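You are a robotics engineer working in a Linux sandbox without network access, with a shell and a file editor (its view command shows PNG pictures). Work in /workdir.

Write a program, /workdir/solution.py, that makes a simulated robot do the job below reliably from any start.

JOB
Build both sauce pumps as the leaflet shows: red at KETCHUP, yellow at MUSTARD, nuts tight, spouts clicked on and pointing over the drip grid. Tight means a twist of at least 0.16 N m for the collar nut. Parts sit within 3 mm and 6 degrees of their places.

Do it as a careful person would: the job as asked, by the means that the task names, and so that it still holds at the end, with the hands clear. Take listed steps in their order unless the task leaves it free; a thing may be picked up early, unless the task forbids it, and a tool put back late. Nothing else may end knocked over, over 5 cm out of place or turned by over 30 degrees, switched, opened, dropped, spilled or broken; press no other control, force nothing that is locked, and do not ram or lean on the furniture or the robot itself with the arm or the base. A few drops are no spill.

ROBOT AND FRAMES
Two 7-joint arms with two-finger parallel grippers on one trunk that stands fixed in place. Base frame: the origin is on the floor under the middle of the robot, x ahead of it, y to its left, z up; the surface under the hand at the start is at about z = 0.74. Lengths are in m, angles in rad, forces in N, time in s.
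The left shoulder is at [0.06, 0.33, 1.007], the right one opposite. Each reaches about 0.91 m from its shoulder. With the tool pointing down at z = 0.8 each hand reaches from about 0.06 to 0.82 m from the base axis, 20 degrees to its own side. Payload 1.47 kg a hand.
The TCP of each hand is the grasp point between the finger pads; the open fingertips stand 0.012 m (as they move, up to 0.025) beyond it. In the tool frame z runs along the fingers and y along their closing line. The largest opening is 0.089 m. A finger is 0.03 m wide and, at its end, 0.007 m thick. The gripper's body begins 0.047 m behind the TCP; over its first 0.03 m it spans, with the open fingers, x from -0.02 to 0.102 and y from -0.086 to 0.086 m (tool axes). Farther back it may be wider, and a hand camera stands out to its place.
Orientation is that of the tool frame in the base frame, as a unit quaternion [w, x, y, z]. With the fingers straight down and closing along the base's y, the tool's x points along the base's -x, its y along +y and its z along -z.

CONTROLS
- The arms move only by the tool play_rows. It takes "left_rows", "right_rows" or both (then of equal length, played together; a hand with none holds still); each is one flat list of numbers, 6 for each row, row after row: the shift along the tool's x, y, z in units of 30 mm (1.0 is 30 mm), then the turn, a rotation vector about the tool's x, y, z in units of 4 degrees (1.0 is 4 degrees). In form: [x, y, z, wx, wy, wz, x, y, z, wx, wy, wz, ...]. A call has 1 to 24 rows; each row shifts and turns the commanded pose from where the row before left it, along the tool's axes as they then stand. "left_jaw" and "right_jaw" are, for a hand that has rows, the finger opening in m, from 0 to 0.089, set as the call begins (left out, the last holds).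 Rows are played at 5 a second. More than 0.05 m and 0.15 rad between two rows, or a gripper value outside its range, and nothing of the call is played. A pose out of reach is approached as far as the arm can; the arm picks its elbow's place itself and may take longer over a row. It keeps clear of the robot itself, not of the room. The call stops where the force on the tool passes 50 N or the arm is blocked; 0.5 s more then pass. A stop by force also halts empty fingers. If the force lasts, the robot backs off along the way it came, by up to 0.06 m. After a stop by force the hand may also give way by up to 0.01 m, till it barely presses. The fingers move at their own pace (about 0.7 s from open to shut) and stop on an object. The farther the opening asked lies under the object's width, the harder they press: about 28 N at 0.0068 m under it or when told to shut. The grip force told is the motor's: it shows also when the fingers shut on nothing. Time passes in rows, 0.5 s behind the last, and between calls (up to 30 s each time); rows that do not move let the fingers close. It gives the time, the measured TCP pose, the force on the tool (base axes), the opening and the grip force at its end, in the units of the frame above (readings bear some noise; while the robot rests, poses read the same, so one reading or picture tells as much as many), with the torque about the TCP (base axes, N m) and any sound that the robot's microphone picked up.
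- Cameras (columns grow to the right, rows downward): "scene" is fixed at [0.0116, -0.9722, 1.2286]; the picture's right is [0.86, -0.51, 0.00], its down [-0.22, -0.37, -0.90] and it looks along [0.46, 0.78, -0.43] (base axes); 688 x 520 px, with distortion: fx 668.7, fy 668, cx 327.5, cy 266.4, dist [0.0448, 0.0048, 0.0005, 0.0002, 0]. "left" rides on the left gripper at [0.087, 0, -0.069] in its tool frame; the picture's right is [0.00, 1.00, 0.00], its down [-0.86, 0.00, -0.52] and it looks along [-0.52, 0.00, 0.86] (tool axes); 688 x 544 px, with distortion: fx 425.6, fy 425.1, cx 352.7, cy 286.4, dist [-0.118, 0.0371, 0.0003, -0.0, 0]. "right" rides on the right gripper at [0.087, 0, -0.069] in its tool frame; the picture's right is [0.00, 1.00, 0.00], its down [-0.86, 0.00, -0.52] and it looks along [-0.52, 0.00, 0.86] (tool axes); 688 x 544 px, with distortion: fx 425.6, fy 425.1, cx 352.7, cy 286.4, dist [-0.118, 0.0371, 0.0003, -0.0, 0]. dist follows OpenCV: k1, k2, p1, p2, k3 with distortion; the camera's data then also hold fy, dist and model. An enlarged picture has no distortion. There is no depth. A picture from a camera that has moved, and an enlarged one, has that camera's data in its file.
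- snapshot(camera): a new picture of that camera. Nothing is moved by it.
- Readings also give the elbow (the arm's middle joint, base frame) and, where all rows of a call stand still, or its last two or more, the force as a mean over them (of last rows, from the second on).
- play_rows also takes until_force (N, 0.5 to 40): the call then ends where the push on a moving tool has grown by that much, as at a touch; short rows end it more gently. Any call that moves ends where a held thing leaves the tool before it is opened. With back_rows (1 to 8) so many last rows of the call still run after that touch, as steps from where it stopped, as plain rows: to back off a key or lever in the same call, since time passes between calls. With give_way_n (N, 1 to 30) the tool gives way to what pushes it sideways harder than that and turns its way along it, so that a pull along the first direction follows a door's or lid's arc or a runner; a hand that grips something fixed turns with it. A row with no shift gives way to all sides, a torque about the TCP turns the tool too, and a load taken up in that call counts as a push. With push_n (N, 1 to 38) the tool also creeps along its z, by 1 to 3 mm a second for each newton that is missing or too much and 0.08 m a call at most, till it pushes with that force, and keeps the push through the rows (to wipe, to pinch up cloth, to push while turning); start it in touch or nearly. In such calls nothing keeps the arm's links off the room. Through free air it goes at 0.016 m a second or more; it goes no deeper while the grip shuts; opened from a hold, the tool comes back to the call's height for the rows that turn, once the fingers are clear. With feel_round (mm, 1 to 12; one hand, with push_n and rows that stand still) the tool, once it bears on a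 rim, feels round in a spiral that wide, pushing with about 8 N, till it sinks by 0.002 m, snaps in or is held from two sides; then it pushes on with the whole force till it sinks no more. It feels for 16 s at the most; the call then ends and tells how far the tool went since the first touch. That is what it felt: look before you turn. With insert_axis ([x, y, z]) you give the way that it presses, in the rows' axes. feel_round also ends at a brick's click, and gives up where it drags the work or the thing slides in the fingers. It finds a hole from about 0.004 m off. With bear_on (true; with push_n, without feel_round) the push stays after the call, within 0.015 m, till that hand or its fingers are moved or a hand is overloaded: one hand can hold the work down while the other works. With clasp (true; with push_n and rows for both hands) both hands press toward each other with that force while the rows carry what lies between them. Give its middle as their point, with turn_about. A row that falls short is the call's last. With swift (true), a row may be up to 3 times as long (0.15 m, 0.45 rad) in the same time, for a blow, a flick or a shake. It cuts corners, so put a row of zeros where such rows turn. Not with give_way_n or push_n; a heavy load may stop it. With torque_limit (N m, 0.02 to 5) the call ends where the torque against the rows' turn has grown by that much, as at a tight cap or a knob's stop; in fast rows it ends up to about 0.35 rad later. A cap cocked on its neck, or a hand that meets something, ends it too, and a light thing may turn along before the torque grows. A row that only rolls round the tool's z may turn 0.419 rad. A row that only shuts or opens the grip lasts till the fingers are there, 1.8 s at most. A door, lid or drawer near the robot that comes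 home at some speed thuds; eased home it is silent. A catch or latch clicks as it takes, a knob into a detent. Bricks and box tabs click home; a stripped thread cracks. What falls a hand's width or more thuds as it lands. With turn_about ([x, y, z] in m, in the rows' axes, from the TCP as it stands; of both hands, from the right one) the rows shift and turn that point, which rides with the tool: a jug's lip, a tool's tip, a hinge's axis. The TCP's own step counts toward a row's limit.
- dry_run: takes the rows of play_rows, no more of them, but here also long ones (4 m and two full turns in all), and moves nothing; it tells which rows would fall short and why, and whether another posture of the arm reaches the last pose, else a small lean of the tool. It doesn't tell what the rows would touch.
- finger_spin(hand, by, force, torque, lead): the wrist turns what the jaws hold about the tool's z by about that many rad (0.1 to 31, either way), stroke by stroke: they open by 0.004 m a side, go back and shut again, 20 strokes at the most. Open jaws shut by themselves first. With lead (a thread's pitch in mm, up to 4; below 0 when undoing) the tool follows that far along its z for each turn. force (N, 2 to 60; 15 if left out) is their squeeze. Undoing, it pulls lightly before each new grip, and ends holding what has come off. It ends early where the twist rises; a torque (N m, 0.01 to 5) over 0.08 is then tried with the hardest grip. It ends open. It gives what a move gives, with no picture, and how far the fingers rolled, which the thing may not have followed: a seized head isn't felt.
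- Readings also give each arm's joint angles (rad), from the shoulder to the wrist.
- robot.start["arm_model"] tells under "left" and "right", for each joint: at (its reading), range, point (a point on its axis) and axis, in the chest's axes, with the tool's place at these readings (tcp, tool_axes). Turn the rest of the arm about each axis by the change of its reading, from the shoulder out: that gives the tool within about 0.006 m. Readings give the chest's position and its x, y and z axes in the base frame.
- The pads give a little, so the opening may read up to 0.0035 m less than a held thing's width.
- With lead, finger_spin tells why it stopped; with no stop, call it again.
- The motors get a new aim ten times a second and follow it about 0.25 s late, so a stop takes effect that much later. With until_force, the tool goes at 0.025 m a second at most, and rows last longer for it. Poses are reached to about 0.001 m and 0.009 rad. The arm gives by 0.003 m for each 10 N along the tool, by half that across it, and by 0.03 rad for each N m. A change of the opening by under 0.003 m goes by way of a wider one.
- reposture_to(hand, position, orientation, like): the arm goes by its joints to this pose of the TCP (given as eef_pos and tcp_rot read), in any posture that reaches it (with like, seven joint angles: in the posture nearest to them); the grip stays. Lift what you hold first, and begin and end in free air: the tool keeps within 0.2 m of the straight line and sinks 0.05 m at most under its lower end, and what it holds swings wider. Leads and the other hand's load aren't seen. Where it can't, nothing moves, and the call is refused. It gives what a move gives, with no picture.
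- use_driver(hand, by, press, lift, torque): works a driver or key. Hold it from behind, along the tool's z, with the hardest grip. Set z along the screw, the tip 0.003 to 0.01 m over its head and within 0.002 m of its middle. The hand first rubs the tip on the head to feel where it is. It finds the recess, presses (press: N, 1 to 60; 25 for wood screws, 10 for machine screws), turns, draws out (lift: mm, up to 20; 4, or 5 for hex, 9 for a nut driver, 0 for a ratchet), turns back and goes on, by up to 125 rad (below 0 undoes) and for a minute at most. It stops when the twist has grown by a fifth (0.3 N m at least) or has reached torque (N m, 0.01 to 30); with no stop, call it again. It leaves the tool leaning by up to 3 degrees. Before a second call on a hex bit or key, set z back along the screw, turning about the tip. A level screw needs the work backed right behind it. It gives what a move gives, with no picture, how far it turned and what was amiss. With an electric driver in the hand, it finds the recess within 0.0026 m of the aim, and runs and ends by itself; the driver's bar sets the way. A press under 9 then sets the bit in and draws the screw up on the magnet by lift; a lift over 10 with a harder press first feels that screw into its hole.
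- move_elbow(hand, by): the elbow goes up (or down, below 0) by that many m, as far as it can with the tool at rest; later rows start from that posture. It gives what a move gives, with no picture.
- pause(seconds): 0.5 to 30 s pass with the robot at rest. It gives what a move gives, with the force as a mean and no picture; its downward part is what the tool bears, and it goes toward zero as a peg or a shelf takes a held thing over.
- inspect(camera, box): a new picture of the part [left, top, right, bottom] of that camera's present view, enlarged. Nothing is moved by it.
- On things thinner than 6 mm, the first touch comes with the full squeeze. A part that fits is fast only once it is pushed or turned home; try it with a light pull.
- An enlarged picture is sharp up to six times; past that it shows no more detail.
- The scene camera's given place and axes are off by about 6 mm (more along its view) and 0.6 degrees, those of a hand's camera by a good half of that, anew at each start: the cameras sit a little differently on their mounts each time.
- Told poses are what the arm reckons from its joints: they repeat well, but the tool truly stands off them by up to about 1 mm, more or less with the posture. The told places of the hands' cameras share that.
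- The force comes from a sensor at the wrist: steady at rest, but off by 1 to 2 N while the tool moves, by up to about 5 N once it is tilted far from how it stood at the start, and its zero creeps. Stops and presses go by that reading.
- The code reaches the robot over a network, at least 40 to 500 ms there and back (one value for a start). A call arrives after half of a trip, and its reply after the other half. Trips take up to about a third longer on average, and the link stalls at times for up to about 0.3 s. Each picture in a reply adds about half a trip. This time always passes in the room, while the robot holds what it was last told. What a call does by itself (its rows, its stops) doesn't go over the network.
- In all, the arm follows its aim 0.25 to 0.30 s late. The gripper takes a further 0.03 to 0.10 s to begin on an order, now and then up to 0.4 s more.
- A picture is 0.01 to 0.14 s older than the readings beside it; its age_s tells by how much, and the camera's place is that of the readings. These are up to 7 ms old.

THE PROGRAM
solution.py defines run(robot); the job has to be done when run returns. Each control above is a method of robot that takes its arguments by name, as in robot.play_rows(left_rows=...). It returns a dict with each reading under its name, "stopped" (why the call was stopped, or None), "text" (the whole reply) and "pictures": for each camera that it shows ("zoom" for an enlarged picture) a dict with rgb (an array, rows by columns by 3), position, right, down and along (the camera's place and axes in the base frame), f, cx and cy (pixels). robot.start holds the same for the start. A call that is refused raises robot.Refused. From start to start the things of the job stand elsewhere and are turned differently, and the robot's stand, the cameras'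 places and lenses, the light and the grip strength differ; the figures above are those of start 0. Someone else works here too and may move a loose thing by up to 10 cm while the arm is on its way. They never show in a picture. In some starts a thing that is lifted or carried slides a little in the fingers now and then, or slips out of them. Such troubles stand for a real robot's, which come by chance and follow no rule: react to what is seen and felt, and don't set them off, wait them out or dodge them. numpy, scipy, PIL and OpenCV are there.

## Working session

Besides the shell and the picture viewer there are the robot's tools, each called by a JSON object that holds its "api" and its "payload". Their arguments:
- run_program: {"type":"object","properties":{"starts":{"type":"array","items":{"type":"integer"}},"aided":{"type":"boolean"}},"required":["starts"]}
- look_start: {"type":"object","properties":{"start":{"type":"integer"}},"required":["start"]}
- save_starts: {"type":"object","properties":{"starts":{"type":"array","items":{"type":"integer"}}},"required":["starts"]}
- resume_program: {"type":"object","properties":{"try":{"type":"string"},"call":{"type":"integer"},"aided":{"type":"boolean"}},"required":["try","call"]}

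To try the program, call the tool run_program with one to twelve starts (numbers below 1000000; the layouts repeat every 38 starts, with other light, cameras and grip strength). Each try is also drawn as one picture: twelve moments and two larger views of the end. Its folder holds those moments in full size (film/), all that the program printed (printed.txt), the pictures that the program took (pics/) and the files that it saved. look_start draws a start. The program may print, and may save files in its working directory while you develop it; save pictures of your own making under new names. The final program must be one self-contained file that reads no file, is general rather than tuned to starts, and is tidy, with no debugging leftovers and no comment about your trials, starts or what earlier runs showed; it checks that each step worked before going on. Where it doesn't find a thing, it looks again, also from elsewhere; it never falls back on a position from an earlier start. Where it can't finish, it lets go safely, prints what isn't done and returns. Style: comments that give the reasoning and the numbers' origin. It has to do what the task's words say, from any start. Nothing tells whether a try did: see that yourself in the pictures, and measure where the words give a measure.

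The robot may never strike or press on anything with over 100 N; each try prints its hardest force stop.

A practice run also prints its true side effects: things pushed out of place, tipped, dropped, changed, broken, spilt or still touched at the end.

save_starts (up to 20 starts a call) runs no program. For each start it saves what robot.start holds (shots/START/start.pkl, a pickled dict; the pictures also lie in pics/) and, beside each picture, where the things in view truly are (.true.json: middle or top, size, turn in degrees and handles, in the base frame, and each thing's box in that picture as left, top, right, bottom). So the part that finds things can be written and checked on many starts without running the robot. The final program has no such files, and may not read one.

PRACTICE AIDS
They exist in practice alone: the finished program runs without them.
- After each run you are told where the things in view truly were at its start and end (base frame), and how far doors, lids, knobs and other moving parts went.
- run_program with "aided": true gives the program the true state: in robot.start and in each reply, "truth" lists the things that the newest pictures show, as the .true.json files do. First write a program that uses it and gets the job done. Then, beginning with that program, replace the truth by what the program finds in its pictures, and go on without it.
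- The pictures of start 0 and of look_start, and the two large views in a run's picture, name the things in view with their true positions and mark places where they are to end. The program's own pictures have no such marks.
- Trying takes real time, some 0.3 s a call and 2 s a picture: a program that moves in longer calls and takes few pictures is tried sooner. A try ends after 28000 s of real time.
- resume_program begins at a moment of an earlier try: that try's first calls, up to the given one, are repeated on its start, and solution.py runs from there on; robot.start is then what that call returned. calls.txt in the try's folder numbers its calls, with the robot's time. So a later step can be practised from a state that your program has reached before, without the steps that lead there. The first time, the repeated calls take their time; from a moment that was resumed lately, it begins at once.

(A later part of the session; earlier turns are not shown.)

View /workdir/v/a.png

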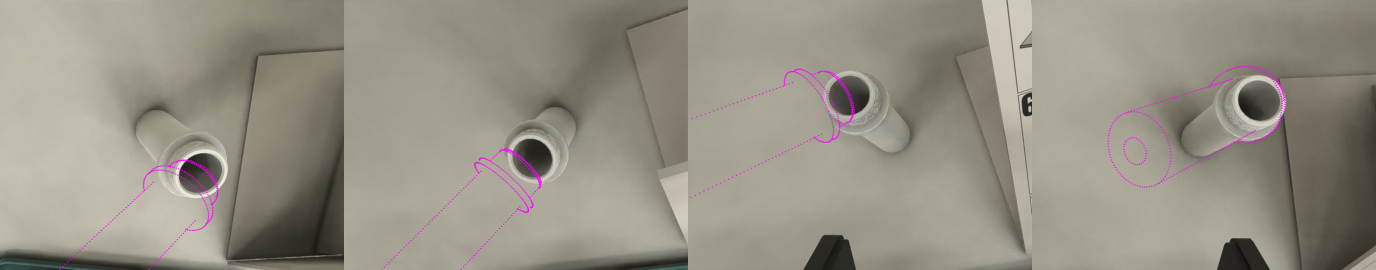

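{"api": "run_program", "payload": {"starts": [112,113,108,80,85,89,76,77,78,82,98,103]}}

```text
start 112: the program ran to its end; ended at 1623 s after 881 calls; force stops 0; side effects: none; picture: runs/042_start112/film.png
truly, at the start (base frame, m): sauce pump stand middle [0.357, 0.006, 0.773], turned -3.0 degrees; drip grid middle [0.298, -0.285, 0.753], turned -90.0 degrees; red sauce jar middle [0.525, 0.365, 0.794], turned -90.0 degrees; pump lid middle [0.525, 0.245, 0.755], turned -90.0 degrees; pump cylinder middle [0.729, 0.305, 0.796], turned 120.0 degrees; valve ball middle [0.292, 0.34, 0.752], turned 20.0 degrees; return spring middle [0.527, 0.136, 0.767], turned -59.0 degrees; red-tipped plunger middle [0.43, 0.332, 0.794], turned -90.0 degrees; portion ring middle [0.565, 0.49, 0.747], turned -150.0 degrees; yellow sauce jar middle [0.525, -0.345, 0.794], turned -90.0 degrees; pump lid middle [0.525, -0.225, 0.755], turned -90.0 degrees; pump cylinder middle [0.226, -0.26, 0.796], turned 115.0 degrees; valve ball middle [0.52, -0.445, 0.748], turned -40.0 degrees; return spring middle [0.568, -0.012, 0.767], turned -20.0 degrees; yellow-tipped plunger middle [0.43, -0.312, 0.794], turned -90.0 degrees; collar nut middle [0.408, 0.483, 0.749], turned 92.0 degrees
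truly, at the end (base frame, m): sauce pump stand middle [0.357, 0.006, 0.773], turned -3.0 degrees; drip grid middle [0.355, -0.052, 0.757], turned -3.0 degrees; red sauce jar middle [0.3, 0.038, 0.798], turned -160.0 degrees; pump lid middle [0.299, 0.038, 0.852], turned -160.0 degrees; pump cylinder middle [0.299, 0.039, 0.827], turned -76.0 degrees; return spring middle [0.419, 0.032, 0.804], turned -96.0 degrees; red-tipped plunger middle [0.299, 0.039, 0.882], turned 178.0 degrees; portion ring middle [0.299, 0.039, 0.895], turned 148.0 degrees; yellow sauce jar middle [0.42, 0.032, 0.798], turned -51.0 degrees; pump lid middle [0.42, 0.031, 0.852], turned -66.0 degrees; pump cylinder middle [0.42, 0.032, 0.827], turned 100.0 degrees; return spring middle [0.298, 0.039, 0.804], turned -68.0 degrees; yellow-tipped plunger middle [0.419, 0.033, 0.882], turned -75.0 degrees; portion ring middle [0.42, 0.032, 0.895], turned -161.0 degrees; collar nut middle [0.299, 0.039, 0.879], turned -59.0 degrees; red spout middle [0.297, 0.004, 0.935], turned -3.0 degrees
Both pumps are built.

start 113: the program ran to its end; ended at 1650 s after 1008 calls; force stops 0; side effects: none; picture: runs/042_start113/film.png
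truly, at the start (base frame, m): sauce pump stand middle [0.671, -0.132, 0.773], turned -178.0 degrees; drip grid middle [0.498, -0.435, 0.753], turned -90.0 degrees; red sauce jar middle [0.725, 0.215, 0.794], turned -90.0 degrees; pump lid middle [0.725, 0.095, 0.755], turned -90.0 degrees; pump cylinder middle [0.829, 0.218, 0.796], turned -159.0 degrees; valve ball middle [0.76, 0.299, 0.748], turned -125.0 degrees; return spring middle [0.61, 0.352, 0.767], turned -90.0 degrees; red-tipped plunger middle [0.63, 0.182, 0.794], turned -90.0 degrees; portion ring middle [0.48, 0.139, 0.751], turned 132.0 degrees; yellow sauce jar middle [0.725, -0.495, 0.794], turned -90.0 degrees; pump lid middle [0.718, -0.356, 0.755], turned -139.0 degrees; pump cylinder middle [0.558, -0.607, 0.796], turned 88.0 degrees; valve ball middle [0.823, -0.417, 0.748], turned 140.0 degrees; return spring middle [0.496, -0.257, 0.767], turned -12.0 degrees; yellow-tipped plunger middle [0.63, -0.462, 0.794], turned -90.0 degrees; portion ring middle [0.486, -0.18, 0.747], turned -71.0 degrees
truly, at the end (base frame, m): sauce pump stand middle [0.671, -0.132, 0.773], turned -178.0 degrees; drip grid middle [0.67, -0.073, 0.757], turned 2.0 degrees; red sauce jar middle [0.733, -0.159, 0.798], turned 161.0 degrees; pump lid middle [0.734, -0.16, 0.852], turned -108.0 degrees; pump cylinder middle [0.614, -0.163, 0.827], turned 134.0 degrees; valve ball middle [0.614, -0.163, 0.783], turned 64.0 degrees; red-tipped plunger middle [0.733, -0.16, 0.882], turned -154.0 degrees; portion ring middle [0.613, -0.163, 0.895], turned 149.0 degrees; yellow sauce jar middle [0.613, -0.164, 0.798], turned -124.0 degrees; pump lid middle [0.613, -0.163, 0.852], turned -127.0 degrees; pump cylinder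 middle [0.734, -0.16, 0.827], turned 99.0 degrees; valve ball middle [0.734, -0.16, 0.783], turned 142.0 degrees; return spring middle [0.734, -0.16, 0.804], turned -42.0 degrees; yellow-tipped plunger middle [0.614, -0.164, 0.882], turned -96.0 degrees; portion ring middle [0.734, -0.16, 0.895], turned -88.0 degrees; collar nut middle [0.614, -0.163, 0.879], turned 83.0 degrees
cylinder of the yellow pump: the cylinder slipped out of the fingers
Both pumps are built.

start 108: the program ran to its end; ended at 1954 s after 1130 calls; force stops 0; side effects: none; picture: runs/042_start108/film.png
truly, at the start (base frame, m): sauce pump stand middle [0.582, -0.009, 0.773], turned -176.0 degrees; drip grid middle [0.463, -0.327, 0.753], turned -91.0 degrees; red sauce jar middle [0.665, 0.305, 0.794], turned -88.0 degrees; pump lid middle [0.668, 0.185, 0.755], turned -88.0 degrees; pump cylinder middle [0.675, 0.471, 0.796], turned -171.0 degrees; valve ball middle [0.595, 0.166, 0.752], turned 86.0 degrees; return spring middle [0.413, 0.042, 0.767], turned 28.0 degrees; red-tipped plunger middle [0.571, 0.269, 0.794], turned -88.0 degrees; portion ring middle [0.78, 0.189, 0.747], turned 78.0 degrees; yellow sauce jar middle [0.688, -0.392, 0.794], turned -91.0 degrees; pump lid middle [0.691, -0.273, 0.755], turned -91.0 degrees; pump cylinder middle [0.659, -0.546, 0.796], turned -90.0 degrees; valve ball middle [0.543, -0.141, 0.748], turned -15.0 degrees; return spring middle [0.752, -0.16, 0.767], turned -30.0 degrees; yellow-tipped plunger middle [0.594, -0.357, 0.794], turned -91.0 degrees; portion ring middle [0.398, -0.105, 0.747], turned -100.0 degrees
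truly, at the end (base frame, m): sauce pump stand middle [0.582, -0.009, 0.773], turned -176.0 degrees; drip grid middle [0.577, 0.05, 0.757], turned 4.0 degrees; red sauce jar middle [0.645, -0.034, 0.798], turned -47.0 degrees; pump lid middle [0.524, -0.043, 0.852], turned -121.0 degrees; pump cylinder middle [0.524, -0.043, 0.827], turned 85.0 degrees; valve ball middle [0.524, -0.043, 0.783], turned 0.0 degrees; return spring middle [0.524, -0.043, 0.804], turned -22.0 degrees; red-tipped plunger middle [0.644, -0.034, 0.882], turned -130.0 degrees; portion ring middle [0.524, -0.043, 0.895], turned 7.0 degrees; yellow sauce jar middle [0.525, -0.043, 0.798], turned -64.0 degrees; pump lid middle [0.645, -0.034, 0.852], turned -60.0 degrees; pump cylinder middle [0.645, -0.034, 0.827], turned -68.0 degrees; valve ball middle [0.645, -0.034, 0.783], turned -49.0 degrees; return spring middle [0.645, -0.033, 0.804], turned -39.0 degrees; yellow-tipped plunger middle [0.523, -0.043, 0.882], turned -102.0 degrees; portion ring middle [0.645, -0.034, 0.895], turned -39.0 degrees
grid of the red pump: the grid slipped out of the fingers
grid of the red pump: the grid slipped out of the fingers
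jar of the red pump: the fingers met something at the red jar
jar of the red pump: the red jar is not where it was seen
Both pumps are built.

start 80: the program ran to its end; ended at 1545 s after 939 calls; force stops 0; side effects: none; picture: runs/042_start80/film.png
truly, at the start (base frame, m): sauce pump stand middle [0.65, -0.158, 0.773], turned -89.0 degrees; drip grid middle [0.498, -0.435, 0.753], turned -90.0 degrees; red sauce jar middle [0.725, 0.215, 0.794], turned -90.0 degrees; pump lid middle [0.725, 0.095, 0.755], turned -90.0 degrees; pump cylinder middle [0.611, 0.358, 0.796], turned -81.0 degrees; valve ball middle [0.791, -0.026, 0.748], turned 66.0 degrees; return spring middle [0.499, -0.066, 0.767], turned -38.0 degrees; red-tipped plunger middle [0.63, 0.182, 0.794], turned -90.0 degrees; portion ring middle [0.826, 0.022, 0.747], turned -133.0 degrees; yellow sauce jar middle [0.725, -0.495, 0.794], turned -90.0 degrees; pump lid middle [0.725, -0.375, 0.755], turned -90.0 degrees; pump cylinder middle [0.448, -0.232, 0.796], turned -119.0 degrees; valve ball middle [0.575, -0.465, 0.752], turned 130.0 degrees; return spring middle [0.822, -0.5, 0.767], turned -95.0 degrees; yellow-tipped plunger middle [0.63, -0.462, 0.794], turned -90.0 degrees; portion ring middle [0.719, -0.641, 0.747], turned 127.0 degrees
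truly, at the end (base frame, m): sauce pump stand middle [0.65, -0.158, 0.773], turned -89.0 degrees; drip grid middle [0.59, -0.159, 0.757], turned -90.0 degrees; red sauce jar middle [0.681, -0.098, 0.798], turned -140.0 degrees; pump lid middle [0.68, -0.098, 0.852], turned -108.0 degrees; pump cylinder middle [0.68, -0.098, 0.827], turned -152.0 degrees; valve ball middle [0.681, -0.218, 0.783], turned -153.0 degrees; red-tipped plunger middle [0.679, -0.098, 0.882], turned -162.0 degrees; portion ring middle [0.68, -0.098, 0.895], turned -162.0 degrees; yellow sauce jar middle [0.682, -0.219, 0.798], turned -19.0 degrees; pump lid middle [0.682, -0.218, 0.852], turned -79.0 degrees; pump cylinder middle [0.681, -0.218, 0.827], turned -147.0 degrees; yellow-tipped plunger middle [0.682, -0.218, 0.882], turned -88.0 degrees; portion ring middle [0.681, -0.218, 0.895], turned 173.0 degrees; collar nut middle [0.68, -0.098, 0.879], turned -152.0 degrees; red spout middle [0.643, -0.099, 0.935], turned -89.0 degrees; collar nut middle [0.681, -0.218, 0.879], turned 137.0 degrees
spring of the red pump: the spring does not go in
Both pumps are built.

start 85: the program ran to its end; ended at 1479 s after 838 calls; force stops 0; side effects: none; picture: runs/042_start85/film.png
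truly, at the start (base frame, m): sauce pump stand middle [0.457, -0.138, 0.773], turned -152.0 degrees; drip grid middle [0.398, -0.435, 0.753], turned -90.0 degrees; red sauce jar middle [0.61, 0.21, 0.794], turned -91.0 degrees; pump lid middle [0.608, 0.09, 0.755], turned -91.0 degrees; pump cylinder middle [0.515, 0.236, 0.8], turned -91.0 degrees; valve ball middle [0.666, -0.043, 0.748], turned -94.0 degrees; return spring middle [0.359, 0.258, 0.771], turned 36.0 degrees; red-tipped plunger middle [0.514, 0.178, 0.794], turned -91.0 degrees; portion ring middle [0.548, 0.37, 0.747], turned 14.0 degrees; yellow sauce jar middle [0.625, -0.495, 0.794], turned -90.0 degrees; pump lid middle [0.625, -0.375, 0.755], turned -90.0 degrees; pump cylinder middle [0.737, -0.39, 0.796], turned 98.0 degrees; valve ball middle [0.442, -0.587, 0.748], turned -138.0 degrees; return spring middle [0.728, -0.151, 0.767], turned -10.0 degrees; yellow-tipped plunger middle [0.53, -0.462, 0.794], turned -90.0 degrees; portion ring middle [0.72, -0.282, 0.747], turned -97.0 degrees
truly, at the end (base frame, m): sauce pump stand middle [0.457, -0.138, 0.773], turned -152.0 degrees; drip grid middle [0.428, -0.086, 0.757], turned 28.0 degrees; red sauce jar middle [0.525, -0.137, 0.798], turned -158.0 degrees; pump lid middle [0.419, -0.193, 0.852], turned -129.0 degrees; pump cylinder middle [0.418, -0.192, 0.827], turned 162.0 degrees; valve ball middle [0.525, -0.137, 0.783], turned 0.0 degrees; red-tipped plunger middle [0.524, -0.137, 0.882], turned -144.0 degrees; portion ring middle [0.418, -0.192, 0.895], turned -47.0 degrees; yellow sauce jar middle [0.419, -0.192, 0.798], turned -54.0 degrees; pump lid middle [0.525, -0.137, 0.852], turned -97.0 degrees; pump cylinder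 middle [0.525, -0.137, 0.827], turned 90.0 degrees; return spring middle [0.417, -0.193, 0.804], turned -118.0 degrees; yellow-tipped plunger middle [0.418, -0.193, 0.882], turned -106.0 degrees; portion ring middle [0.524, -0.137, 0.895], turned -24.0 degrees; collar nut middle [0.418, -0.192, 0.879], turned 73.0 degrees; red spout middle [0.506, -0.106, 0.935], turned -150.0 degrees
Both pumps are built.

start 89: the program ran to its end; ended at 1489 s after 818 calls; force stops 0; side effects: none; picture: runs/042_start89/film.png
truly, at the start (base frame, m): sauce pump stand middle [0.554, -0.096, 0.773], turned -85.0 degrees; drip grid middle [0.448, -0.385, 0.753], turned -90.0 degrees; red sauce jar middle [0.657, 0.253, 0.794], turned -87.0 degrees; pump lid middle [0.663, 0.122, 0.755], turned -120.0 degrees; pump cylinder middle [0.42, 0.125, 0.8], turned 5.0 degrees; valve ball middle [0.742, -0.002, 0.748], turned 29.0 degrees; return spring middle [0.505, 0.262, 0.771], turned -61.0 degrees; red-tipped plunger middle [0.563, 0.214, 0.794], turned -87.0 degrees; portion ring middle [0.421, -0.027, 0.747], turned -39.0 degrees; yellow sauce jar middle [0.675, -0.445, 0.794], turned -90.0 degrees; pump lid middle [0.675, -0.325, 0.755], turned -90.0 degrees; pump cylinder middle [0.822, -0.348, 0.796], turned -28.0 degrees; valve ball middle [0.733, -0.212, 0.748], turned -109.0 degrees; return spring middle [0.694, -0.058, 0.767], turned 91.0 degrees; yellow-tipped plunger middle [0.58, -0.412, 0.794], turned -90.0 degrees; portion ring middle [0.632, -0.571, 0.747], turned 33.0 degrees
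truly, at the end (base frame, m): sauce pump stand middle [0.554, -0.096, 0.773], turned -85.0 degrees; drip grid middle [0.494, -0.101, 0.757], turned -85.0 degrees; red sauce jar middle [0.58, -0.034, 0.798], turned -115.0 degrees; pump lid middle [0.581, -0.034, 0.852], turned -150.0 degrees; pump cylinder middle [0.581, -0.034, 0.827], turned -50.0 degrees; valve ball middle [0.591, -0.154, 0.783], turned 166.0 degrees; return spring middle [0.582, -0.034, 0.804], turned -146.0 degrees; red-tipped plunger middle [0.58, -0.035, 0.882], turned -156.0 degrees; yellow sauce jar middle [0.59, -0.154, 0.798], turned -63.0 degrees; pump lid middle [0.591, -0.154, 0.852], turned -75.0 degrees; pump cylinder middle [0.591, -0.154, 0.827], turned -42.0 degrees; return spring middle [0.591, -0.154, 0.804], turned 48.0 degrees; yellow-tipped plunger middle [0.591, -0.153, 0.882], turned -92.0 degrees; portion ring middle [0.581, -0.035, 0.895], turned 114.0 degrees; collar nut middle [0.581, -0.034, 0.879], turned -38.0 degrees; red spout middle [0.545, -0.037, 0.935], turned -86.0 degrees
Both pumps are built.

start 76: the program ran to its end; ended at 1512 s after 893 calls; force stops 0; side effects: none; picture: runs/042_start76/film.png
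truly, at the start (base frame, m): sauce pump stand middle [0.436, -0.043, 0.773], turned 178.0 degrees; drip grid middle [0.298, -0.385, 0.753], turned -90.0 degrees; red sauce jar middle [0.525, 0.265, 0.794], turned -90.0 degrees; pump lid middle [0.528, 0.135, 0.755], turned 11.0 degrees; pump cylinder middle [0.448, 0.423, 0.796], turned 96.0 degrees; valve ball middle [0.289, 0.177, 0.752], turned -41.0 degrees; return spring middle [0.527, 0.363, 0.767], turned -23.0 degrees; red-tipped plunger middle [0.43, 0.232, 0.794], turned -90.0 degrees; portion ring middle [0.293, 0.347, 0.747], turned -145.0 degrees; yellow sauce jar middle [0.525, -0.445, 0.794], turned -90.0 degrees; pump lid middle [0.525, -0.325, 0.755], turned -90.0 degrees; pump cylinder middle [0.426, -0.582, 0.796], turned -167.0 degrees; return spring middle [0.215, -0.36, 0.767], turned -135.0 degrees; yellow-tipped plunger middle [0.43, -0.412, 0.794], turned -90.0 degrees; portion ring middle [0.365, -0.415, 0.751], turned -90.0 degrees; collar nut middle [0.32, 0.247, 0.753], turned 167.0 degrees
truly, at the end (base frame, m): sauce pump stand middle [0.437, -0.043, 0.773], turned 178.0 degrees; drip grid middle [0.438, 0.016, 0.757], turned -3.0 degrees; red sauce jar middle [0.496, -0.076, 0.798], turned -126.0 degrees; pump lid middle [0.377, -0.071, 0.852], turned 5.0 degrees; pump cylinder middle [0.377, -0.071, 0.827], turned 0.0 degrees; return spring middle [0.377, -0.07, 0.804], turned -111.0 degrees; red-tipped plunger middle [0.496, -0.076, 0.882], turned -152.0 degrees; portion ring middle [0.377, -0.071, 0.895], turned 77.0 degrees; yellow sauce jar middle [0.377, -0.07, 0.798], turned -36.0 degrees; pump lid middle [0.497, -0.076, 0.852], turned -66.0 degrees; pump cylinder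 middle [0.496, -0.076, 0.827], turned -140.0 degrees; yellow-tipped plunger middle [0.377, -0.071, 0.882], turned -75.0 degrees; portion ring middle [0.495, -0.076, 0.895], turned -3.0 degrees; collar nut middle [0.377, -0.071, 0.879], turned 93.0 degrees; red spout middle [0.497, -0.04, 0.935], turned 178.0 degrees; collar nut middle [0.496, -0.076, 0.879], turned -138.0 degrees
Both pumps are built.

start 77: the program ran to its end; ended at 1433 s after 839 calls; force stops 0; side effects: none; picture: runs/042_start77/film.png
truly, at the start (base frame, m): sauce pump stand middle [0.608, -0.152, 0.773], turned 173.0 degrees; drip grid middle [0.485, -0.518, 0.753], turned -85.0 degrees; red sauce jar middle [0.725, 0.165, 0.794], turned -90.0 degrees; pump lid middle [0.725, 0.045, 0.755], turned -90.0 degrees; pump cylinder middle [0.52, 0.321, 0.796], turned -3.0 degrees; valve ball middle [0.778, -0.117, 0.748], turned -76.0 degrees; return spring middle [0.802, 0.198, 0.767], turned 136.0 degrees; red-tipped plunger middle [0.63, 0.132, 0.794], turned -90.0 degrees; portion ring middle [0.67, 0.247, 0.747], turned 124.0 degrees; yellow sauce jar middle [0.716, -0.559, 0.794], turned -85.0 degrees; pump lid middle [0.707, -0.44, 0.755], turned -85.0 degrees; pump cylinder middle [0.84, -0.539, 0.796], turned -58.0 degrees; valve ball middle [0.777, -0.299, 0.748], turned -139.0 degrees; return spring middle [0.522, -0.315, 0.767], turned 135.0 degrees; yellow-tipped plunger middle [0.619, -0.534, 0.794], turned -85.0 degrees; portion ring middle [0.741, -0.344, 0.747], turned 159.0 degrees
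truly, at the end (base frame, m): sauce pump stand middle [0.608, -0.152, 0.773], turned 173.0 degrees; drip grid middle [0.616, -0.094, 0.757], turned -7.0 degrees; red sauce jar middle [0.665, -0.19, 0.798], turned -161.0 degrees; pump lid middle [0.546, -0.174, 0.852], turned -115.0 degrees; pump cylinder middle [0.546, -0.174, 0.827], turned -97.0 degrees; valve ball middle [0.665, -0.191, 0.783], turned -100.0 degrees; return spring middle [0.546, -0.174, 0.804], turned 58.0 degrees; red-tipped plunger middle [0.664, -0.191, 0.882], turned -168.0 degrees; portion ring middle [0.545, -0.174, 0.895], turned -17.0 degrees; yellow sauce jar middle [0.546, -0.174, 0.798], turned -127.0 degrees; pump lid middle [0.665, -0.19, 0.852], turned -68.0 degrees; pump cylinder middle [0.665, -0.191, 0.827], turned -78.0 degrees; valve ball middle [0.546, -0.174, 0.783], turned -153.0 degrees; yellow-tipped plunger middle [0.545, -0.174, 0.882], turned -92.0 degrees; portion ring middle [0.664, -0.191, 0.895], turned -103.0 degrees; collar nut middle [0.546, -0.174, 0.879], turned -75.0 degrees
Both pumps are built.

start 78: the program ran to its end; ended at 1585 s after 900 calls; force stops 0; side effects: none; picture: runs/042_start78/film.png
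truly, at the start (base frame, m): sauce pump stand middle [0.537, -0.011, 0.773], turned -10.0 degrees; drip grid middle [0.398, -0.335, 0.753], turned -90.0 degrees; red sauce jar middle [0.625, 0.315, 0.794], turned -90.0 degrees; pump lid middle [0.625, 0.195, 0.755], turned -90.0 degrees; pump cylinder middle [0.682, 0.439, 0.796], turned -47.0 degrees; valve ball middle [0.374, 0.292, 0.752], turned 35.0 degrees; return spring middle [0.357, -0.048, 0.767], turned 96.0 degrees; red-tipped plunger middle [0.53, 0.282, 0.794], turned -90.0 degrees; portion ring middle [0.352, 0.039, 0.747], turned 85.0 degrees; yellow sauce jar middle [0.625, -0.395, 0.794], turned -90.0 degrees; pump lid middle [0.625, -0.275, 0.755], turned -90.0 degrees; pump cylinder middle [0.485, -0.534, 0.796], turned -101.0 degrees; valve ball middle [0.588, -0.192, 0.748], turned 92.0 degrees; return spring middle [0.336, -0.301, 0.767], turned 0.0 degrees; yellow-tipped plunger middle [0.53, -0.362, 0.794], turned -90.0 degrees; portion ring middle [0.335, -0.11, 0.747], turned -3.0 degrees
truly, at the end (base frame, m): sauce pump stand middle [0.537, -0.011, 0.773], turned -10.0 degrees; drip grid middle [0.527, -0.07, 0.757], turned -10.0 degrees; red sauce jar middle [0.483, 0.027, 0.798], turned -136.0 degrees; pump lid middle [0.483, 0.027, 0.852], turned -121.0 degrees; pump cylinder middle [0.602, 0.006, 0.827], turned -126.0 degrees; red-tipped plunger middle [0.482, 0.028, 0.882], turned -171.0 degrees; portion ring middle [0.482, 0.028, 0.895], turned 1.0 degrees; yellow sauce jar middle [0.602, 0.007, 0.798], turned -62.0 degrees; pump lid middle [0.601, 0.006, 0.852], turned -59.0 degrees; pump cylinder middle [0.482, 0.028, 0.827], turned -77.0 degrees; valve ball middle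 [0.482, 0.028, 0.783], turned -8.0 degrees; yellow-tipped plunger middle [0.602, 0.006, 0.882], turned -92.0 degrees; portion ring middle [0.602, 0.006, 0.895], turned 31.0 degrees; collar nut middle [0.602, 0.006, 0.879], turned 132.0 degrees; red spout middle [0.476, -0.007, 0.935], turned -9.0 degrees; collar nut middle [0.482, 0.028, 0.879], turned -36.0 degrees
jar of the yellow pump: the fingers met something at the yellow jar
jar of the yellow pump: the yellow jar is not where it was seen
Both pumps are built.

start 82: the program ran to its end; ended at 2093 s after 1204 calls; force stops 0; side effects: none; picture: runs/042_start82/film.png
truly, at the start (base frame, m): sauce pump stand middle [0.585, -0.177, 0.773], turned -90.0 degrees; drip grid middle [0.473, -0.466, 0.753], turned -91.0 degrees; red sauce jar middle [0.675, 0.165, 0.794], turned -90.0 degrees; pump lid middle [0.675, 0.045, 0.755], turned -90.0 degrees; pump cylinder middle [0.674, 0.314, 0.796], turned 18.0 degrees; valve ball middle [0.758, 0.137, 0.748], turned 53.0 degrees; return spring middle [0.767, -0.149, 0.767], turned 109.0 degrees; red-tipped plunger middle [0.58, 0.132, 0.794], turned -90.0 degrees; portion ring middle [0.409, -0.084, 0.747], turned -7.0 degrees; yellow sauce jar middle [0.712, -0.515, 0.794], turned 94.0 degrees; pump lid middle [0.716, -0.398, 0.755], turned -173.0 degrees; pump cylinder middle [0.603, -0.554, 0.8], turned -91.0 degrees; valve ball middle [0.388, -0.52, 0.748], turned -3.0 degrees; return spring middle [0.711, -0.141, 0.767], turned 62.0 degrees; yellow-tipped plunger middle [0.605, -0.496, 0.794], turned -91.0 degrees; portion ring middle [0.388, -0.383, 0.747], turned -169.0 degrees
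truly, at the end (base frame, m): sauce pump stand middle [0.585, -0.177, 0.773], turned -90.0 degrees; drip grid middle [0.527, -0.178, 0.757], turned -89.0 degrees; red sauce jar middle [0.615, -0.117, 0.798], turned 161.0 degrees; pump lid middle [0.615, -0.117, 0.852], turned -109.0 degrees; pump cylinder middle [0.615, -0.117, 0.827], turned -71.0 degrees; valve ball middle [0.616, -0.238, 0.783], turned -85.0 degrees; return spring middle [0.615, -0.117, 0.804], turned 70.0 degrees; red-tipped plunger middle [0.615, -0.117, 0.882], turned -163.0 degrees; portion ring middle [0.615, -0.117, 0.895], turned -21.0 degrees; yellow sauce jar middle [0.616, -0.237, 0.798], turned 148.0 degrees; pump lid middle [0.617, -0.238, 0.852], turned -164.0 degrees; pump cylinder middle [0.616, -0.238, 0.827], turned -135.0 degrees; return spring middle [0.615, -0.238, 0.804], turned -17.0 degrees; yellow-tipped plunger middle [0.616, -0.238, 0.882], turned -136.0 degrees; portion ring middle [0.616, -0.238, 0.895], turned -140.0 degrees; collar nut middle [0.615, -0.117, 0.879], turned 175.0 degrees
grid of the red pump: the fingers met something at the grid
ball of the yellow pump: no ball stands ready
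Both pumps are built.

start 98: the program ran to its end; ended at 1579 s after 829 calls; force stops 0; side effects: none; picture: runs/042_start98/film.png
truly, at the start (base frame, m): sauce pump stand middle [0.646, -0.201, 0.773], turned -92.0 degrees; drip grid middle [0.498, -0.485, 0.753], turned -90.0 degrees; red sauce jar middle [0.729, 0.174, 0.794], turned -90.0 degrees; pump lid middle [0.73, 0.054, 0.755], turned -90.0 degrees; pump cylinder middle [0.788, -0.063, 0.796], turned -63.0 degrees; return spring middle [0.507, -0.033, 0.767], turned -3.0 degrees; red-tipped plunger middle [0.634, 0.141, 0.794], turned -90.0 degrees; portion ring middle [0.48, 0.134, 0.751], turned 125.0 degrees; yellow sauce jar middle [0.725, -0.545, 0.794], turned -90.0 degrees; pump lid middle [0.725, -0.425, 0.755], turned -90.0 degrees; pump cylinder middle [0.81, -0.51, 0.796], turned 87.0 degrees; valve ball middle [0.442, -0.45, 0.748], turned 59.0 degrees; return spring middle [0.446, -0.304, 0.767], turned 97.0 degrees; yellow-tipped plunger middle [0.63, -0.512, 0.794], turned -90.0 degrees; portion ring middle [0.532, -0.683, 0.747], turned 118.0 degrees; collar nut middle [0.509, 0.267, 0.749], turned -43.0 degrees
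truly, at the end (base frame, m): sauce pump stand middle [0.646, -0.201, 0.773], turned -92.0 degrees; drip grid middle [0.587, -0.198, 0.757], turned -92.0 degrees; red sauce jar middle [0.679, -0.141, 0.798], turned -142.0 degrees; pump lid middle [0.678, -0.142, 0.852], turned -111.0 degrees; pump cylinder middle [0.673, -0.262, 0.827], turned -109.0 degrees; valve ball middle [0.678, -0.142, 0.783], turned 4.0 degrees; red-tipped plunger middle [0.678, -0.143, 0.882], turned -147.0 degrees; portion ring middle [0.678, -0.143, 0.895], turned 138.0 degrees; yellow sauce jar middle [0.675, -0.262, 0.798], turned 7.0 degrees; pump lid middle [0.674, -0.263, 0.852], turned -68.0 degrees; pump cylinder middle [0.678, -0.142, 0.827], turned 90.0 degrees; yellow-tipped plunger middle [0.673, -0.263, 0.882], turned -107.0 degrees; portion ring middle [0.672, -0.262, 0.895], turned 161.0 degrees; collar nut middle [0.678, -0.142, 0.879], turned -146.0 degrees; red spout middle [0.642, -0.141, 0.935], turned -92.0 degrees; collar nut middle [0.673, -0.262, 0.879], turned -61.0 degrees
Both pumps are built.

start 103: the program ran to its end; ended at 2321 s after 1233 calls; force stops 0; side effects: none; picture: runs/042_start103/film.png
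truly, at the start (base frame, m): sauce pump stand middle [0.713, -0.163, 0.773], turned -90.0 degrees; drip grid middle [0.491, -0.457, 0.753], turned -94.0 degrees; red sauce jar middle [0.717, 0.199, 0.794], turned -85.0 degrees; pump lid middle [0.729, 0.08, 0.755], turned -85.0 degrees; pump cylinder middle [0.687, 0.322, 0.796], turned 35.0 degrees; valve ball middle [0.452, -0.112, 0.748], turned 15.0 degrees; return spring middle [0.458, 0.197, 0.771], turned 135.0 degrees; red-tipped plunger middle [0.626, 0.157, 0.794], turned -85.0 degrees; portion ring middle [0.655, 0.033, 0.751], turned 125.0 degrees; yellow sauce jar middle [0.725, -0.495, 0.794], turned -90.0 degrees; pump lid middle [0.725, -0.375, 0.755], turned -90.0 degrees; pump cylinder middle [0.431, -0.322, 0.796], turned 72.0 degrees; valve ball middle [0.502, -0.24, 0.748], turned 167.0 degrees; return spring middle [0.445, -0.233, 0.767], turned 121.0 degrees; yellow-tipped plunger middle [0.63, -0.462, 0.794], turned -90.0 degrees; portion ring middle [0.859, -0.462, 0.747], turned 16.0 degrees
truly, at the end (base frame, m): sauce pump stand middle [0.714, -0.163, 0.773], turned -91.0 degrees; drip grid middle [0.654, -0.162, 0.757], turned -91.0 degrees; red sauce jar middle [0.745, -0.102, 0.798], turned -89.0 degrees; pump lid middle [0.744, -0.102, 0.852], turned -136.0 degrees; pump cylinder middle [0.744, -0.102, 0.827], turned 37.0 degrees; return spring middle [0.743, -0.103, 0.804], turned 121.0 degrees; red-tipped plunger middle [0.743, -0.102, 0.882], turned -87.0 degrees; portion ring middle [0.743, -0.103, 0.895], turned 154.0 degrees; yellow sauce jar middle [0.744, -0.224, 0.798], turned -112.0 degrees; pump lid middle [0.743, -0.224, 0.852], turned -82.0 degrees; pump cylinder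 middle [0.743, -0.223, 0.827], turned 28.0 degrees; valve ball middle [0.744, -0.102, 0.783], turned 73.0 degrees; return spring middle [0.743, -0.222, 0.804], turned 60.0 degrees; yellow-tipped plunger middle [0.742, -0.223, 0.882], turned -120.0 degrees; portion ring middle [0.742, -0.223, 0.895], turned 45.0 degrees; collar nut middle [0.744, -0.102, 0.879], turned -117.0 degrees
lid of the red pump: the lid slipped out of the fingers
tight nut of the red pump: the nut does not come tight
Both pumps are built.
```

```bash
cd /workdir; cp -r src src_bak_1205; for s in 112 113 108 80 85 89 76 77 78 82 98 103; do d=runs/042_start$s; echo "== $s snaps $(grep -c 'heard: snap' $d/log.txt) thuds $(grep -c 'thud' $d/log.txt) $(grep '^END' $d/log.txt | grep -o 'cpu.*')"; grep -v "^    c" $d/log.txt | awk '/^STEP/{k=$2} /stroke/&&k=="tight"{ if ($NF>=30 || $NF=="STOPPED") {sub(/.*twist /,""); printf "tw(%s) ", $0} } /seat True/&&k=="spout"{match($0,/well.*/); printf "SP %s ", substr($0,RSTART+5)} /bore/{printf "b%s/%s ",$4,$6} END{print ""}' | sed 's/\[ */[/g; s/  */ /g'; done; cat /tmp/f0.txt /tmp/f1.txt | grep -c " ok "; cat /tmp/f0.txt /tmp/f1.txt | grep FAIL | cut -c1-250; wc -l /tmp/reg.txt; grep "DIFF\|err" /tmp/reg.txt | cut -c1-220
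```

```text
== 112 snaps 2 thuds 2 cpu 116
b1.07/0.42 b1.05/0.32 b1.02/0.88 b0.93/0.84 tw(12 STOPPED) tw(0.05 0.05 0.05 36 ) tw(0.03 0.04 0.04 36 ) tw(0.05 0.04 -0.0 36 ) tw(0.04 0.05 0.06 36 ) tw(0.04 0.03 0.04 36 ) tw(0.03 0.1 0.26 36 ) tw(0.26 0.3 36 ) tw(0.04 0.05 0.04 36 ) tw(0.03 0.03 0.2 36 ) tw(0.24 0.27 36 ) SP [-0.1 0.2] -0.1 SP [0.2 0. ] -0.0 
== 113 snaps 2 thuds 2 cpu 231
b1.03/0.27 b1.09/0.55 b0.97/0.86 b1.00/0.87 tw(0.01 0.04 -0.07 33 ) tw(0.01 0.04 0.02 33 ) tw(0.04 0.06 0.19 33 ) tw(0.19 0.23 33 ) tw(0.03 0.04 0.03 36 ) tw(0.04 0.04 0.1 36 ) tw(0.25 0.32 0.33 36 ) SP [1.3 -0.2] -0.3 SP [1.8 0.1] 0.4 
== 108 snaps 2 thuds 2 cpu 302
b1.06/0.32 b1.06/0.48 b0.91/0.86 b0.96/0.84 tw(0.03 0.04 0.03 36 ) tw(0.04 0.03 0.19 36 ) tw(0.26 0.24 36 ) tw(0.03 0.03 0.02 36 ) tw(0.03 0.03 0.17 36 ) tw(0.22 0.31 0.24 36 ) SP [0.6 0.6] -0.5 SP [-0.5 -0.8] -0.0 
== 80 snaps 2 thuds 2 cpu 114
b1.03/0.28 b1.03/0.38 b0.92/0.84 b0.97/0.82 tw(0.05 0.04 0.05 36 ) tw(0.04 -0.04 0.15 36 ) tw(0.29 0.28 0.27 36 ) tw(12 STOPPED) tw(0.05 0.04 0.05 36 ) tw(0.04 0.04 0.05 36 ) tw(0.04 0.05 0.04 36 ) tw(0.04 0.05 0.05 36 ) tw(0.04 0.05 0.04 36 ) tw(0.06 0.21 0.26 36 ) tw(0.28 36 ) SP [0.1 -0. ] 0.0 SP [1.6 0.2] 1.8 
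== 85 snaps 2 thuds 2 cpu 150
b0.99/0.37 b1.01/0.47 b0.93/0.82 b0.90/0.83 tw(-0.01 0.05 0.05 36 ) tw(0.04 0.06 0.13 36 ) tw(0.26 0.34 0.33 36 ) tw(0.03 0.03 0.03 36 ) tw(0.03 0.04 0.14 36 ) tw(0.24 0.27 0.18 36 ) tw(0.27 36 ) SP [-0.1 -0.7] 1.4 SP [-0. -0.4] -0.8 
== 89 snaps 2 thuds 2 cpu 155
b1.04/0.35 b1.04/0.43 b0.97/0.84 b0.95/0.87 tw(0.03 0.02 0.03 36 ) tw(0.02 0.02 0.17 36 ) tw(0.25 0.28 0.24 36 ) tw(0.03 0.04 0.04 36 ) tw(0.03 0.04 0.1 36 ) tw(0.28 0.23 0.24 36 ) SP [0.9 -0.8] -0.4 SP [2.1 0.5] 0.5 
== 76 snaps 2 thuds 2 cpu 217
b1.04/0.32 b1.07/0.49 b0.98/0.87 b0.85/0.80 tw(12 STOPPED) tw(0.02 0.02 0.02 36 ) tw(0.04 0.04 0.03 36 ) tw(0.04 0.04 0.03 36 ) tw(0.04 0.05 0.06 36 ) tw(0.04 0.04 0.05 36 ) tw(0.05 0.26 0.29 36 ) tw(0.26 36 ) tw(0.04 0.03 0.01 36 ) tw(0.02 0.04 0.15 36 ) tw(0.24 0.19 0.24 36 ) SP [0.1 -1.1] 0.9 SP [2.4 -0.1] 0.9 
== 77 snaps 2 thuds 2 cpu 114
b1.01/0.33 b1.01/0.37 b0.96/0.79 b1.05/0.89 tw(0.03 0.05 0.04 36 ) tw(0.03 0.02 0.12 36 ) tw(0.26 0.28 0.26 36 ) tw(0.03 0.04 0.03 36 ) tw(0.04 0.04 0.14 36 ) tw(0.23 0.3 0.25 36 ) SP [-0.1 -1. ] -0.1 SP [0.3 0.3] -0.2 
== 78 snaps 2 thuds 2 cpu 147
b1.07/0.38 b1.12/0.32 b0.97/0.89 b0.99/0.90 tw(0.03 0.03 0.03 36 ) tw(0.03 0.02 0.14 36 ) tw(0.01 36 STOPPED) tw(0.27 0.23 0.24 33 ) tw(0.03 0.03 0.03 36 ) tw(0.04 0.04 0.1 36 ) tw(0.24 0.24 0.33 36 ) SP [-0.1 -0.4] 0.7 SP [1. -2.6] -0.3 
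== 82 snaps 2 thuds 2 cpu 271
b1.02/0.29 b1.02/0.44 b0.91/0.82 b0.91/0.84 tw(0.02 0.04 0.04 36 ) tw(0.01 0.03 0.04 36 ) tw(0.23 0.32 0.26 36 ) tw(0.03 0.01 36 STOPPED) tw(0.04 0.05 0.06 33 ) tw(0.04 0.13 0.17 33 ) tw(33 STOPPED) tw(0.22 0.28 0.18 30 ) tw(0.2 30 ) SP [1. -0.9] -0.9 SP [1. -0.7] 0.3 
== 98 snaps 2 thuds 2 cpu 112
b1.00/0.26 b1.00/0.39 b0.93/0.79 b0.89/0.83 tw(0.03 0.03 0.03 36 ) tw(0.05 0.06 0.2 36 ) tw(0.26 0.3 36 ) tw(0.03 0.03 0.04 36 ) tw(0.05 0.05 0.16 36 ) tw(0.3 0.26 0.32 36 ) SP [0. -0.8] -0.3 SP [-1.5 -0.8] -0.6 
== 103 snaps 2 thuds 2 cpu 151
b1.06/0.26 b1.04/0.27 b0.99/0.85 b0.95/0.84 tw(0.01 -0.04 33 STOPPED) tw(-0.0 0.0 -0.01 30 ) tw(0.14 0.16 0.15 30 ) tw(0.18 0.15 0.14 30 ) tw(0.18 0.12 0.23 30 ) tw(0.18 0.15 30 ) tw(0.17 30 ) tw(0.16 30 ) tw(0.16 30 ) tw(0.17 30 ) tw(0.16 30 ) tw(0.16 30 ) tw(0.17 30 ) tw(0.23 -0.03 33 STOPPED) tw(0.22 0.16 30 ) tw(0.16 30 ) tw(0.18 30 ) tw(0.17 30 ) tw(0.16 30 ) tw(0.17 30 ) tw(0.16 30 ) tw(0.16 30 ) tw(0.16 30 ) tw(0.16 30 ) tw(0.15 30 ) tw(0.14 30 ) tw(0.14 30 ) tw(0.15 30 ) tw(0.17 30 ) tw(0.16 30 ) tw(0.16 30 ) tw(0.22 30 ) tw(0.02 0.02 -0.04 36 ) tw(0.03 0.05 0.12 36 ) tw(0.2 0.24 -0.01 36 STOPPED) tw(0.22 33 ) SP [-0.9 0.5] 0.3 SP [-1.1 -0.5] -0.7 
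119
0 33 040_start33 [520.0 -140.6 740.0 y-90.1 t0.0] FAIL grid type object 'R' has no attribute 'Refused' None relays [] hard [] 6s
2 33 040_start33 [463.4 -112.4 740.0 y-91.5 t0.0] FAIL grid type object 'R' has no attribute 'Refused' None relays [] hard [] 19s
3 33 040_start33 [603.6 -87.1 740.0 y97.7 t0.0] FAIL grid type object 'R' has no attribute 'Refused' None relays [] hard [] 10s
2 30 040_start30 [742.7 -56.9 740.0 y-94.3 t0.0] FAIL jar lost [0.7741 0.3149 0.744 ] relays [] hard [] 98s
3 30 040_start30 [756.9 2.3 740.0 y174.3 t0.0] FAIL grid lost [ 0.5476 -0.3345  0.744 ] relays [] hard [] 22s
52 /tmp/reg.txt
036_start8 spring c677 0.33 spring [593.5 -22.4 857.8 y83.6 t22.5] 0.92 TRUTH [  0.7 120.6 - | now 0.19 [631.2 -81.1 856.0 y-54.2 t72.8] DIFF
036_start8 spring c711 0.31 spring [594.9 73.3 856.5 y-85.9 t26.6] 0.89 TRUTH [ -1.1   2.6 - | now 0.18 [547.7 45.2 855.4 y-139.2 t74.1] DIFF
036_start8 spring c809 0.44 spring [681.3 -193.9 754.8 y0.6 t88.7] 0.02 TRUTH [-1.3  1.2  0. | now 0.32 [628.8 -193.3 755.2 y178.9 t88.3] DIFF
037_start27 spring c545 0.31 spring [753.1 -230.0 852.4 y-30.5 t21.4] 0.93 | now 0.18 [767.9 -196.2 858.1 y49.0 t54.6] DIFF
037_start27 spring c569 0.34 spring [746.8 -93.4 853.4 y68.0 t21.3] 0.93 | now 0.21 [780.4 -104.8 854.1 y-2.2 t52.5] DIFF
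037_start27 spring c581 0.38 spring [637.1 -194.0 753.5 y96.7 t65.3] 0.42 | now 0.2 [628.1 -264.4 759.3 y-175.8 t82.2] DIFF
037_start27 spring c663 0.46 spring [755.2 -94.8 851.5 y26.4 t25.4] 0.90 | now 0.25 [766.8 -131.4 854.8 y-51.5 t54.0] DIFF
037_start27 spring c795 0.32 spring [747.4 -228.6 862.2 y-37.7 t20.0] 0.94 | now 0.18 [746.4 -287.7 854.8 y-89.6 t73.8] DIFF
037_start27 spring c925 0.48 spring [753.2 -97.0 857.9 y22.6 t25.6] 0.90 | now 0.2 [763.1 -61.6 858.5 y59.9 t57.2] DIFF
037_start27 spring c938 0.33 spring [752.3 -230.3 856.7 y-30.0 t24.2] 0.91 | now 0.19 [746.3 -287.1 856.8 y-87.0 t74.5] DIFF
037_start27 spring c1044 0.49 spring [751.3 -95.5 863.2 y24.9 t26.9] 0.89 | now 0.27 [750.3 -68.4 861.4 y56.3 t18.0] DIFF
037_start27 spring c1069 0.33 spring [745.2 -216.1 856.5 y66.3 t23.1] 0.92 | now 0.19 [719.0 -169.2 856.7 y112.7 t72.9] DIFF
037_start27 spring c1081 0.34 spring [740.6 -88.4 853.1 y101.3 t26.5] 0.89 | now 0.16 [767.7 -129.2 853.9 y-47.4 t50.8] DIFF
037_start27 spring c1172 0.50 spring [751.5 -99.5 861.7 y23.1 t24.7] 0.91 | now 0.2 [753.6 -132.5 861.7 y174.2 t56.3] DIFF
037_start27 spring c1185 0.32 spring [753.5 -231.0 854.7 y-30.3 t24.0] 0.91 | now 0.17 [775.2 -275.7 853.4 y-56.4 t70.4] DIFF
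037_start27 spring c1197 0.33 spring [634.6 -153.0 750.3 y99.8 t67.9] 0.38 | now 0.08 [701.9 -197.9 848.9 y-5.7 t78.5] DIFF
040_start36 cylinder c92 0.43 cylinder [707.1 328.3 745.0 y133.6 t17.2] 0.96 | now 0.14 [673.8 385.6 921.8 y-55.0 t54.9] DIFF
040_start36 cylinder c106 0.42 cylinder [713.4 336.4 746.0 y116.7 t19.1] 0.94 | now 0.09 [697.2 354.8 957.4 y-65.5 t27.1] DIFF
040_start36 cylinder c120 0.43 cylinder [751.6 282.3 743.9 y-45.1 t17.2] 0.96 | now 0.14 [729.7 305.9 848.4 y44.1 t34.2] DIFF
```

```bash
cd /workdir; ls runs/042_start112/film; python - <<'E'
import cv2,glob,numpy as np
ims=[]
for s in (112,113,108,80,85,89,76,77,78,82,98,103):
    im=cv2.imread(f'runs/042_start{s}/film.png'); 
    f=sorted(glob.glob(f'runs/042_start{s}/film/*'))
    g=[x for x in f if 'end' not in x][-1]; im=cv2.imread(g); 
    hsv=cv2.cvtColor(im,cv2.COLOR_BGR2HSV); m=((hsv[...,0]>20)&(hsv[...,0]<32)&(hsv[...,1]>170)&(hsv[...,2]>110)).astype(np.uint8)
    n,l,st,c=cv2.connectedComponentsWithStats(m); k=1+st[1:,4].argmax(); x,y=c[k].astype(int)
    x=np.clip(x,110,im.shape[1]-110); y=np.clip(y,90,im.shape[0]-90)
    t=cv2.resize(im[y-90:y+90,x-110:x+110],None,fx=1.8,fy=1.8,interpolation=cv2.INTER_CUBIC); cv2.putText(t,str(s),(4,20),0,0.7,(255,0,255),2); ims.append(t)
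cv2.imwrite('v/a.png',np.vstack([np.hstack(ims[i:i+4]) for i in (0,4,8)]))
E
```

```text
00_0s.png
01_50s.png
02_85s.png
03_172s.png
04_268s.png
05_372s.png
06_577s.png
07_754s.png
08_938s.png
09_1155s.png
10_1354s.png
11_1623s.png
```

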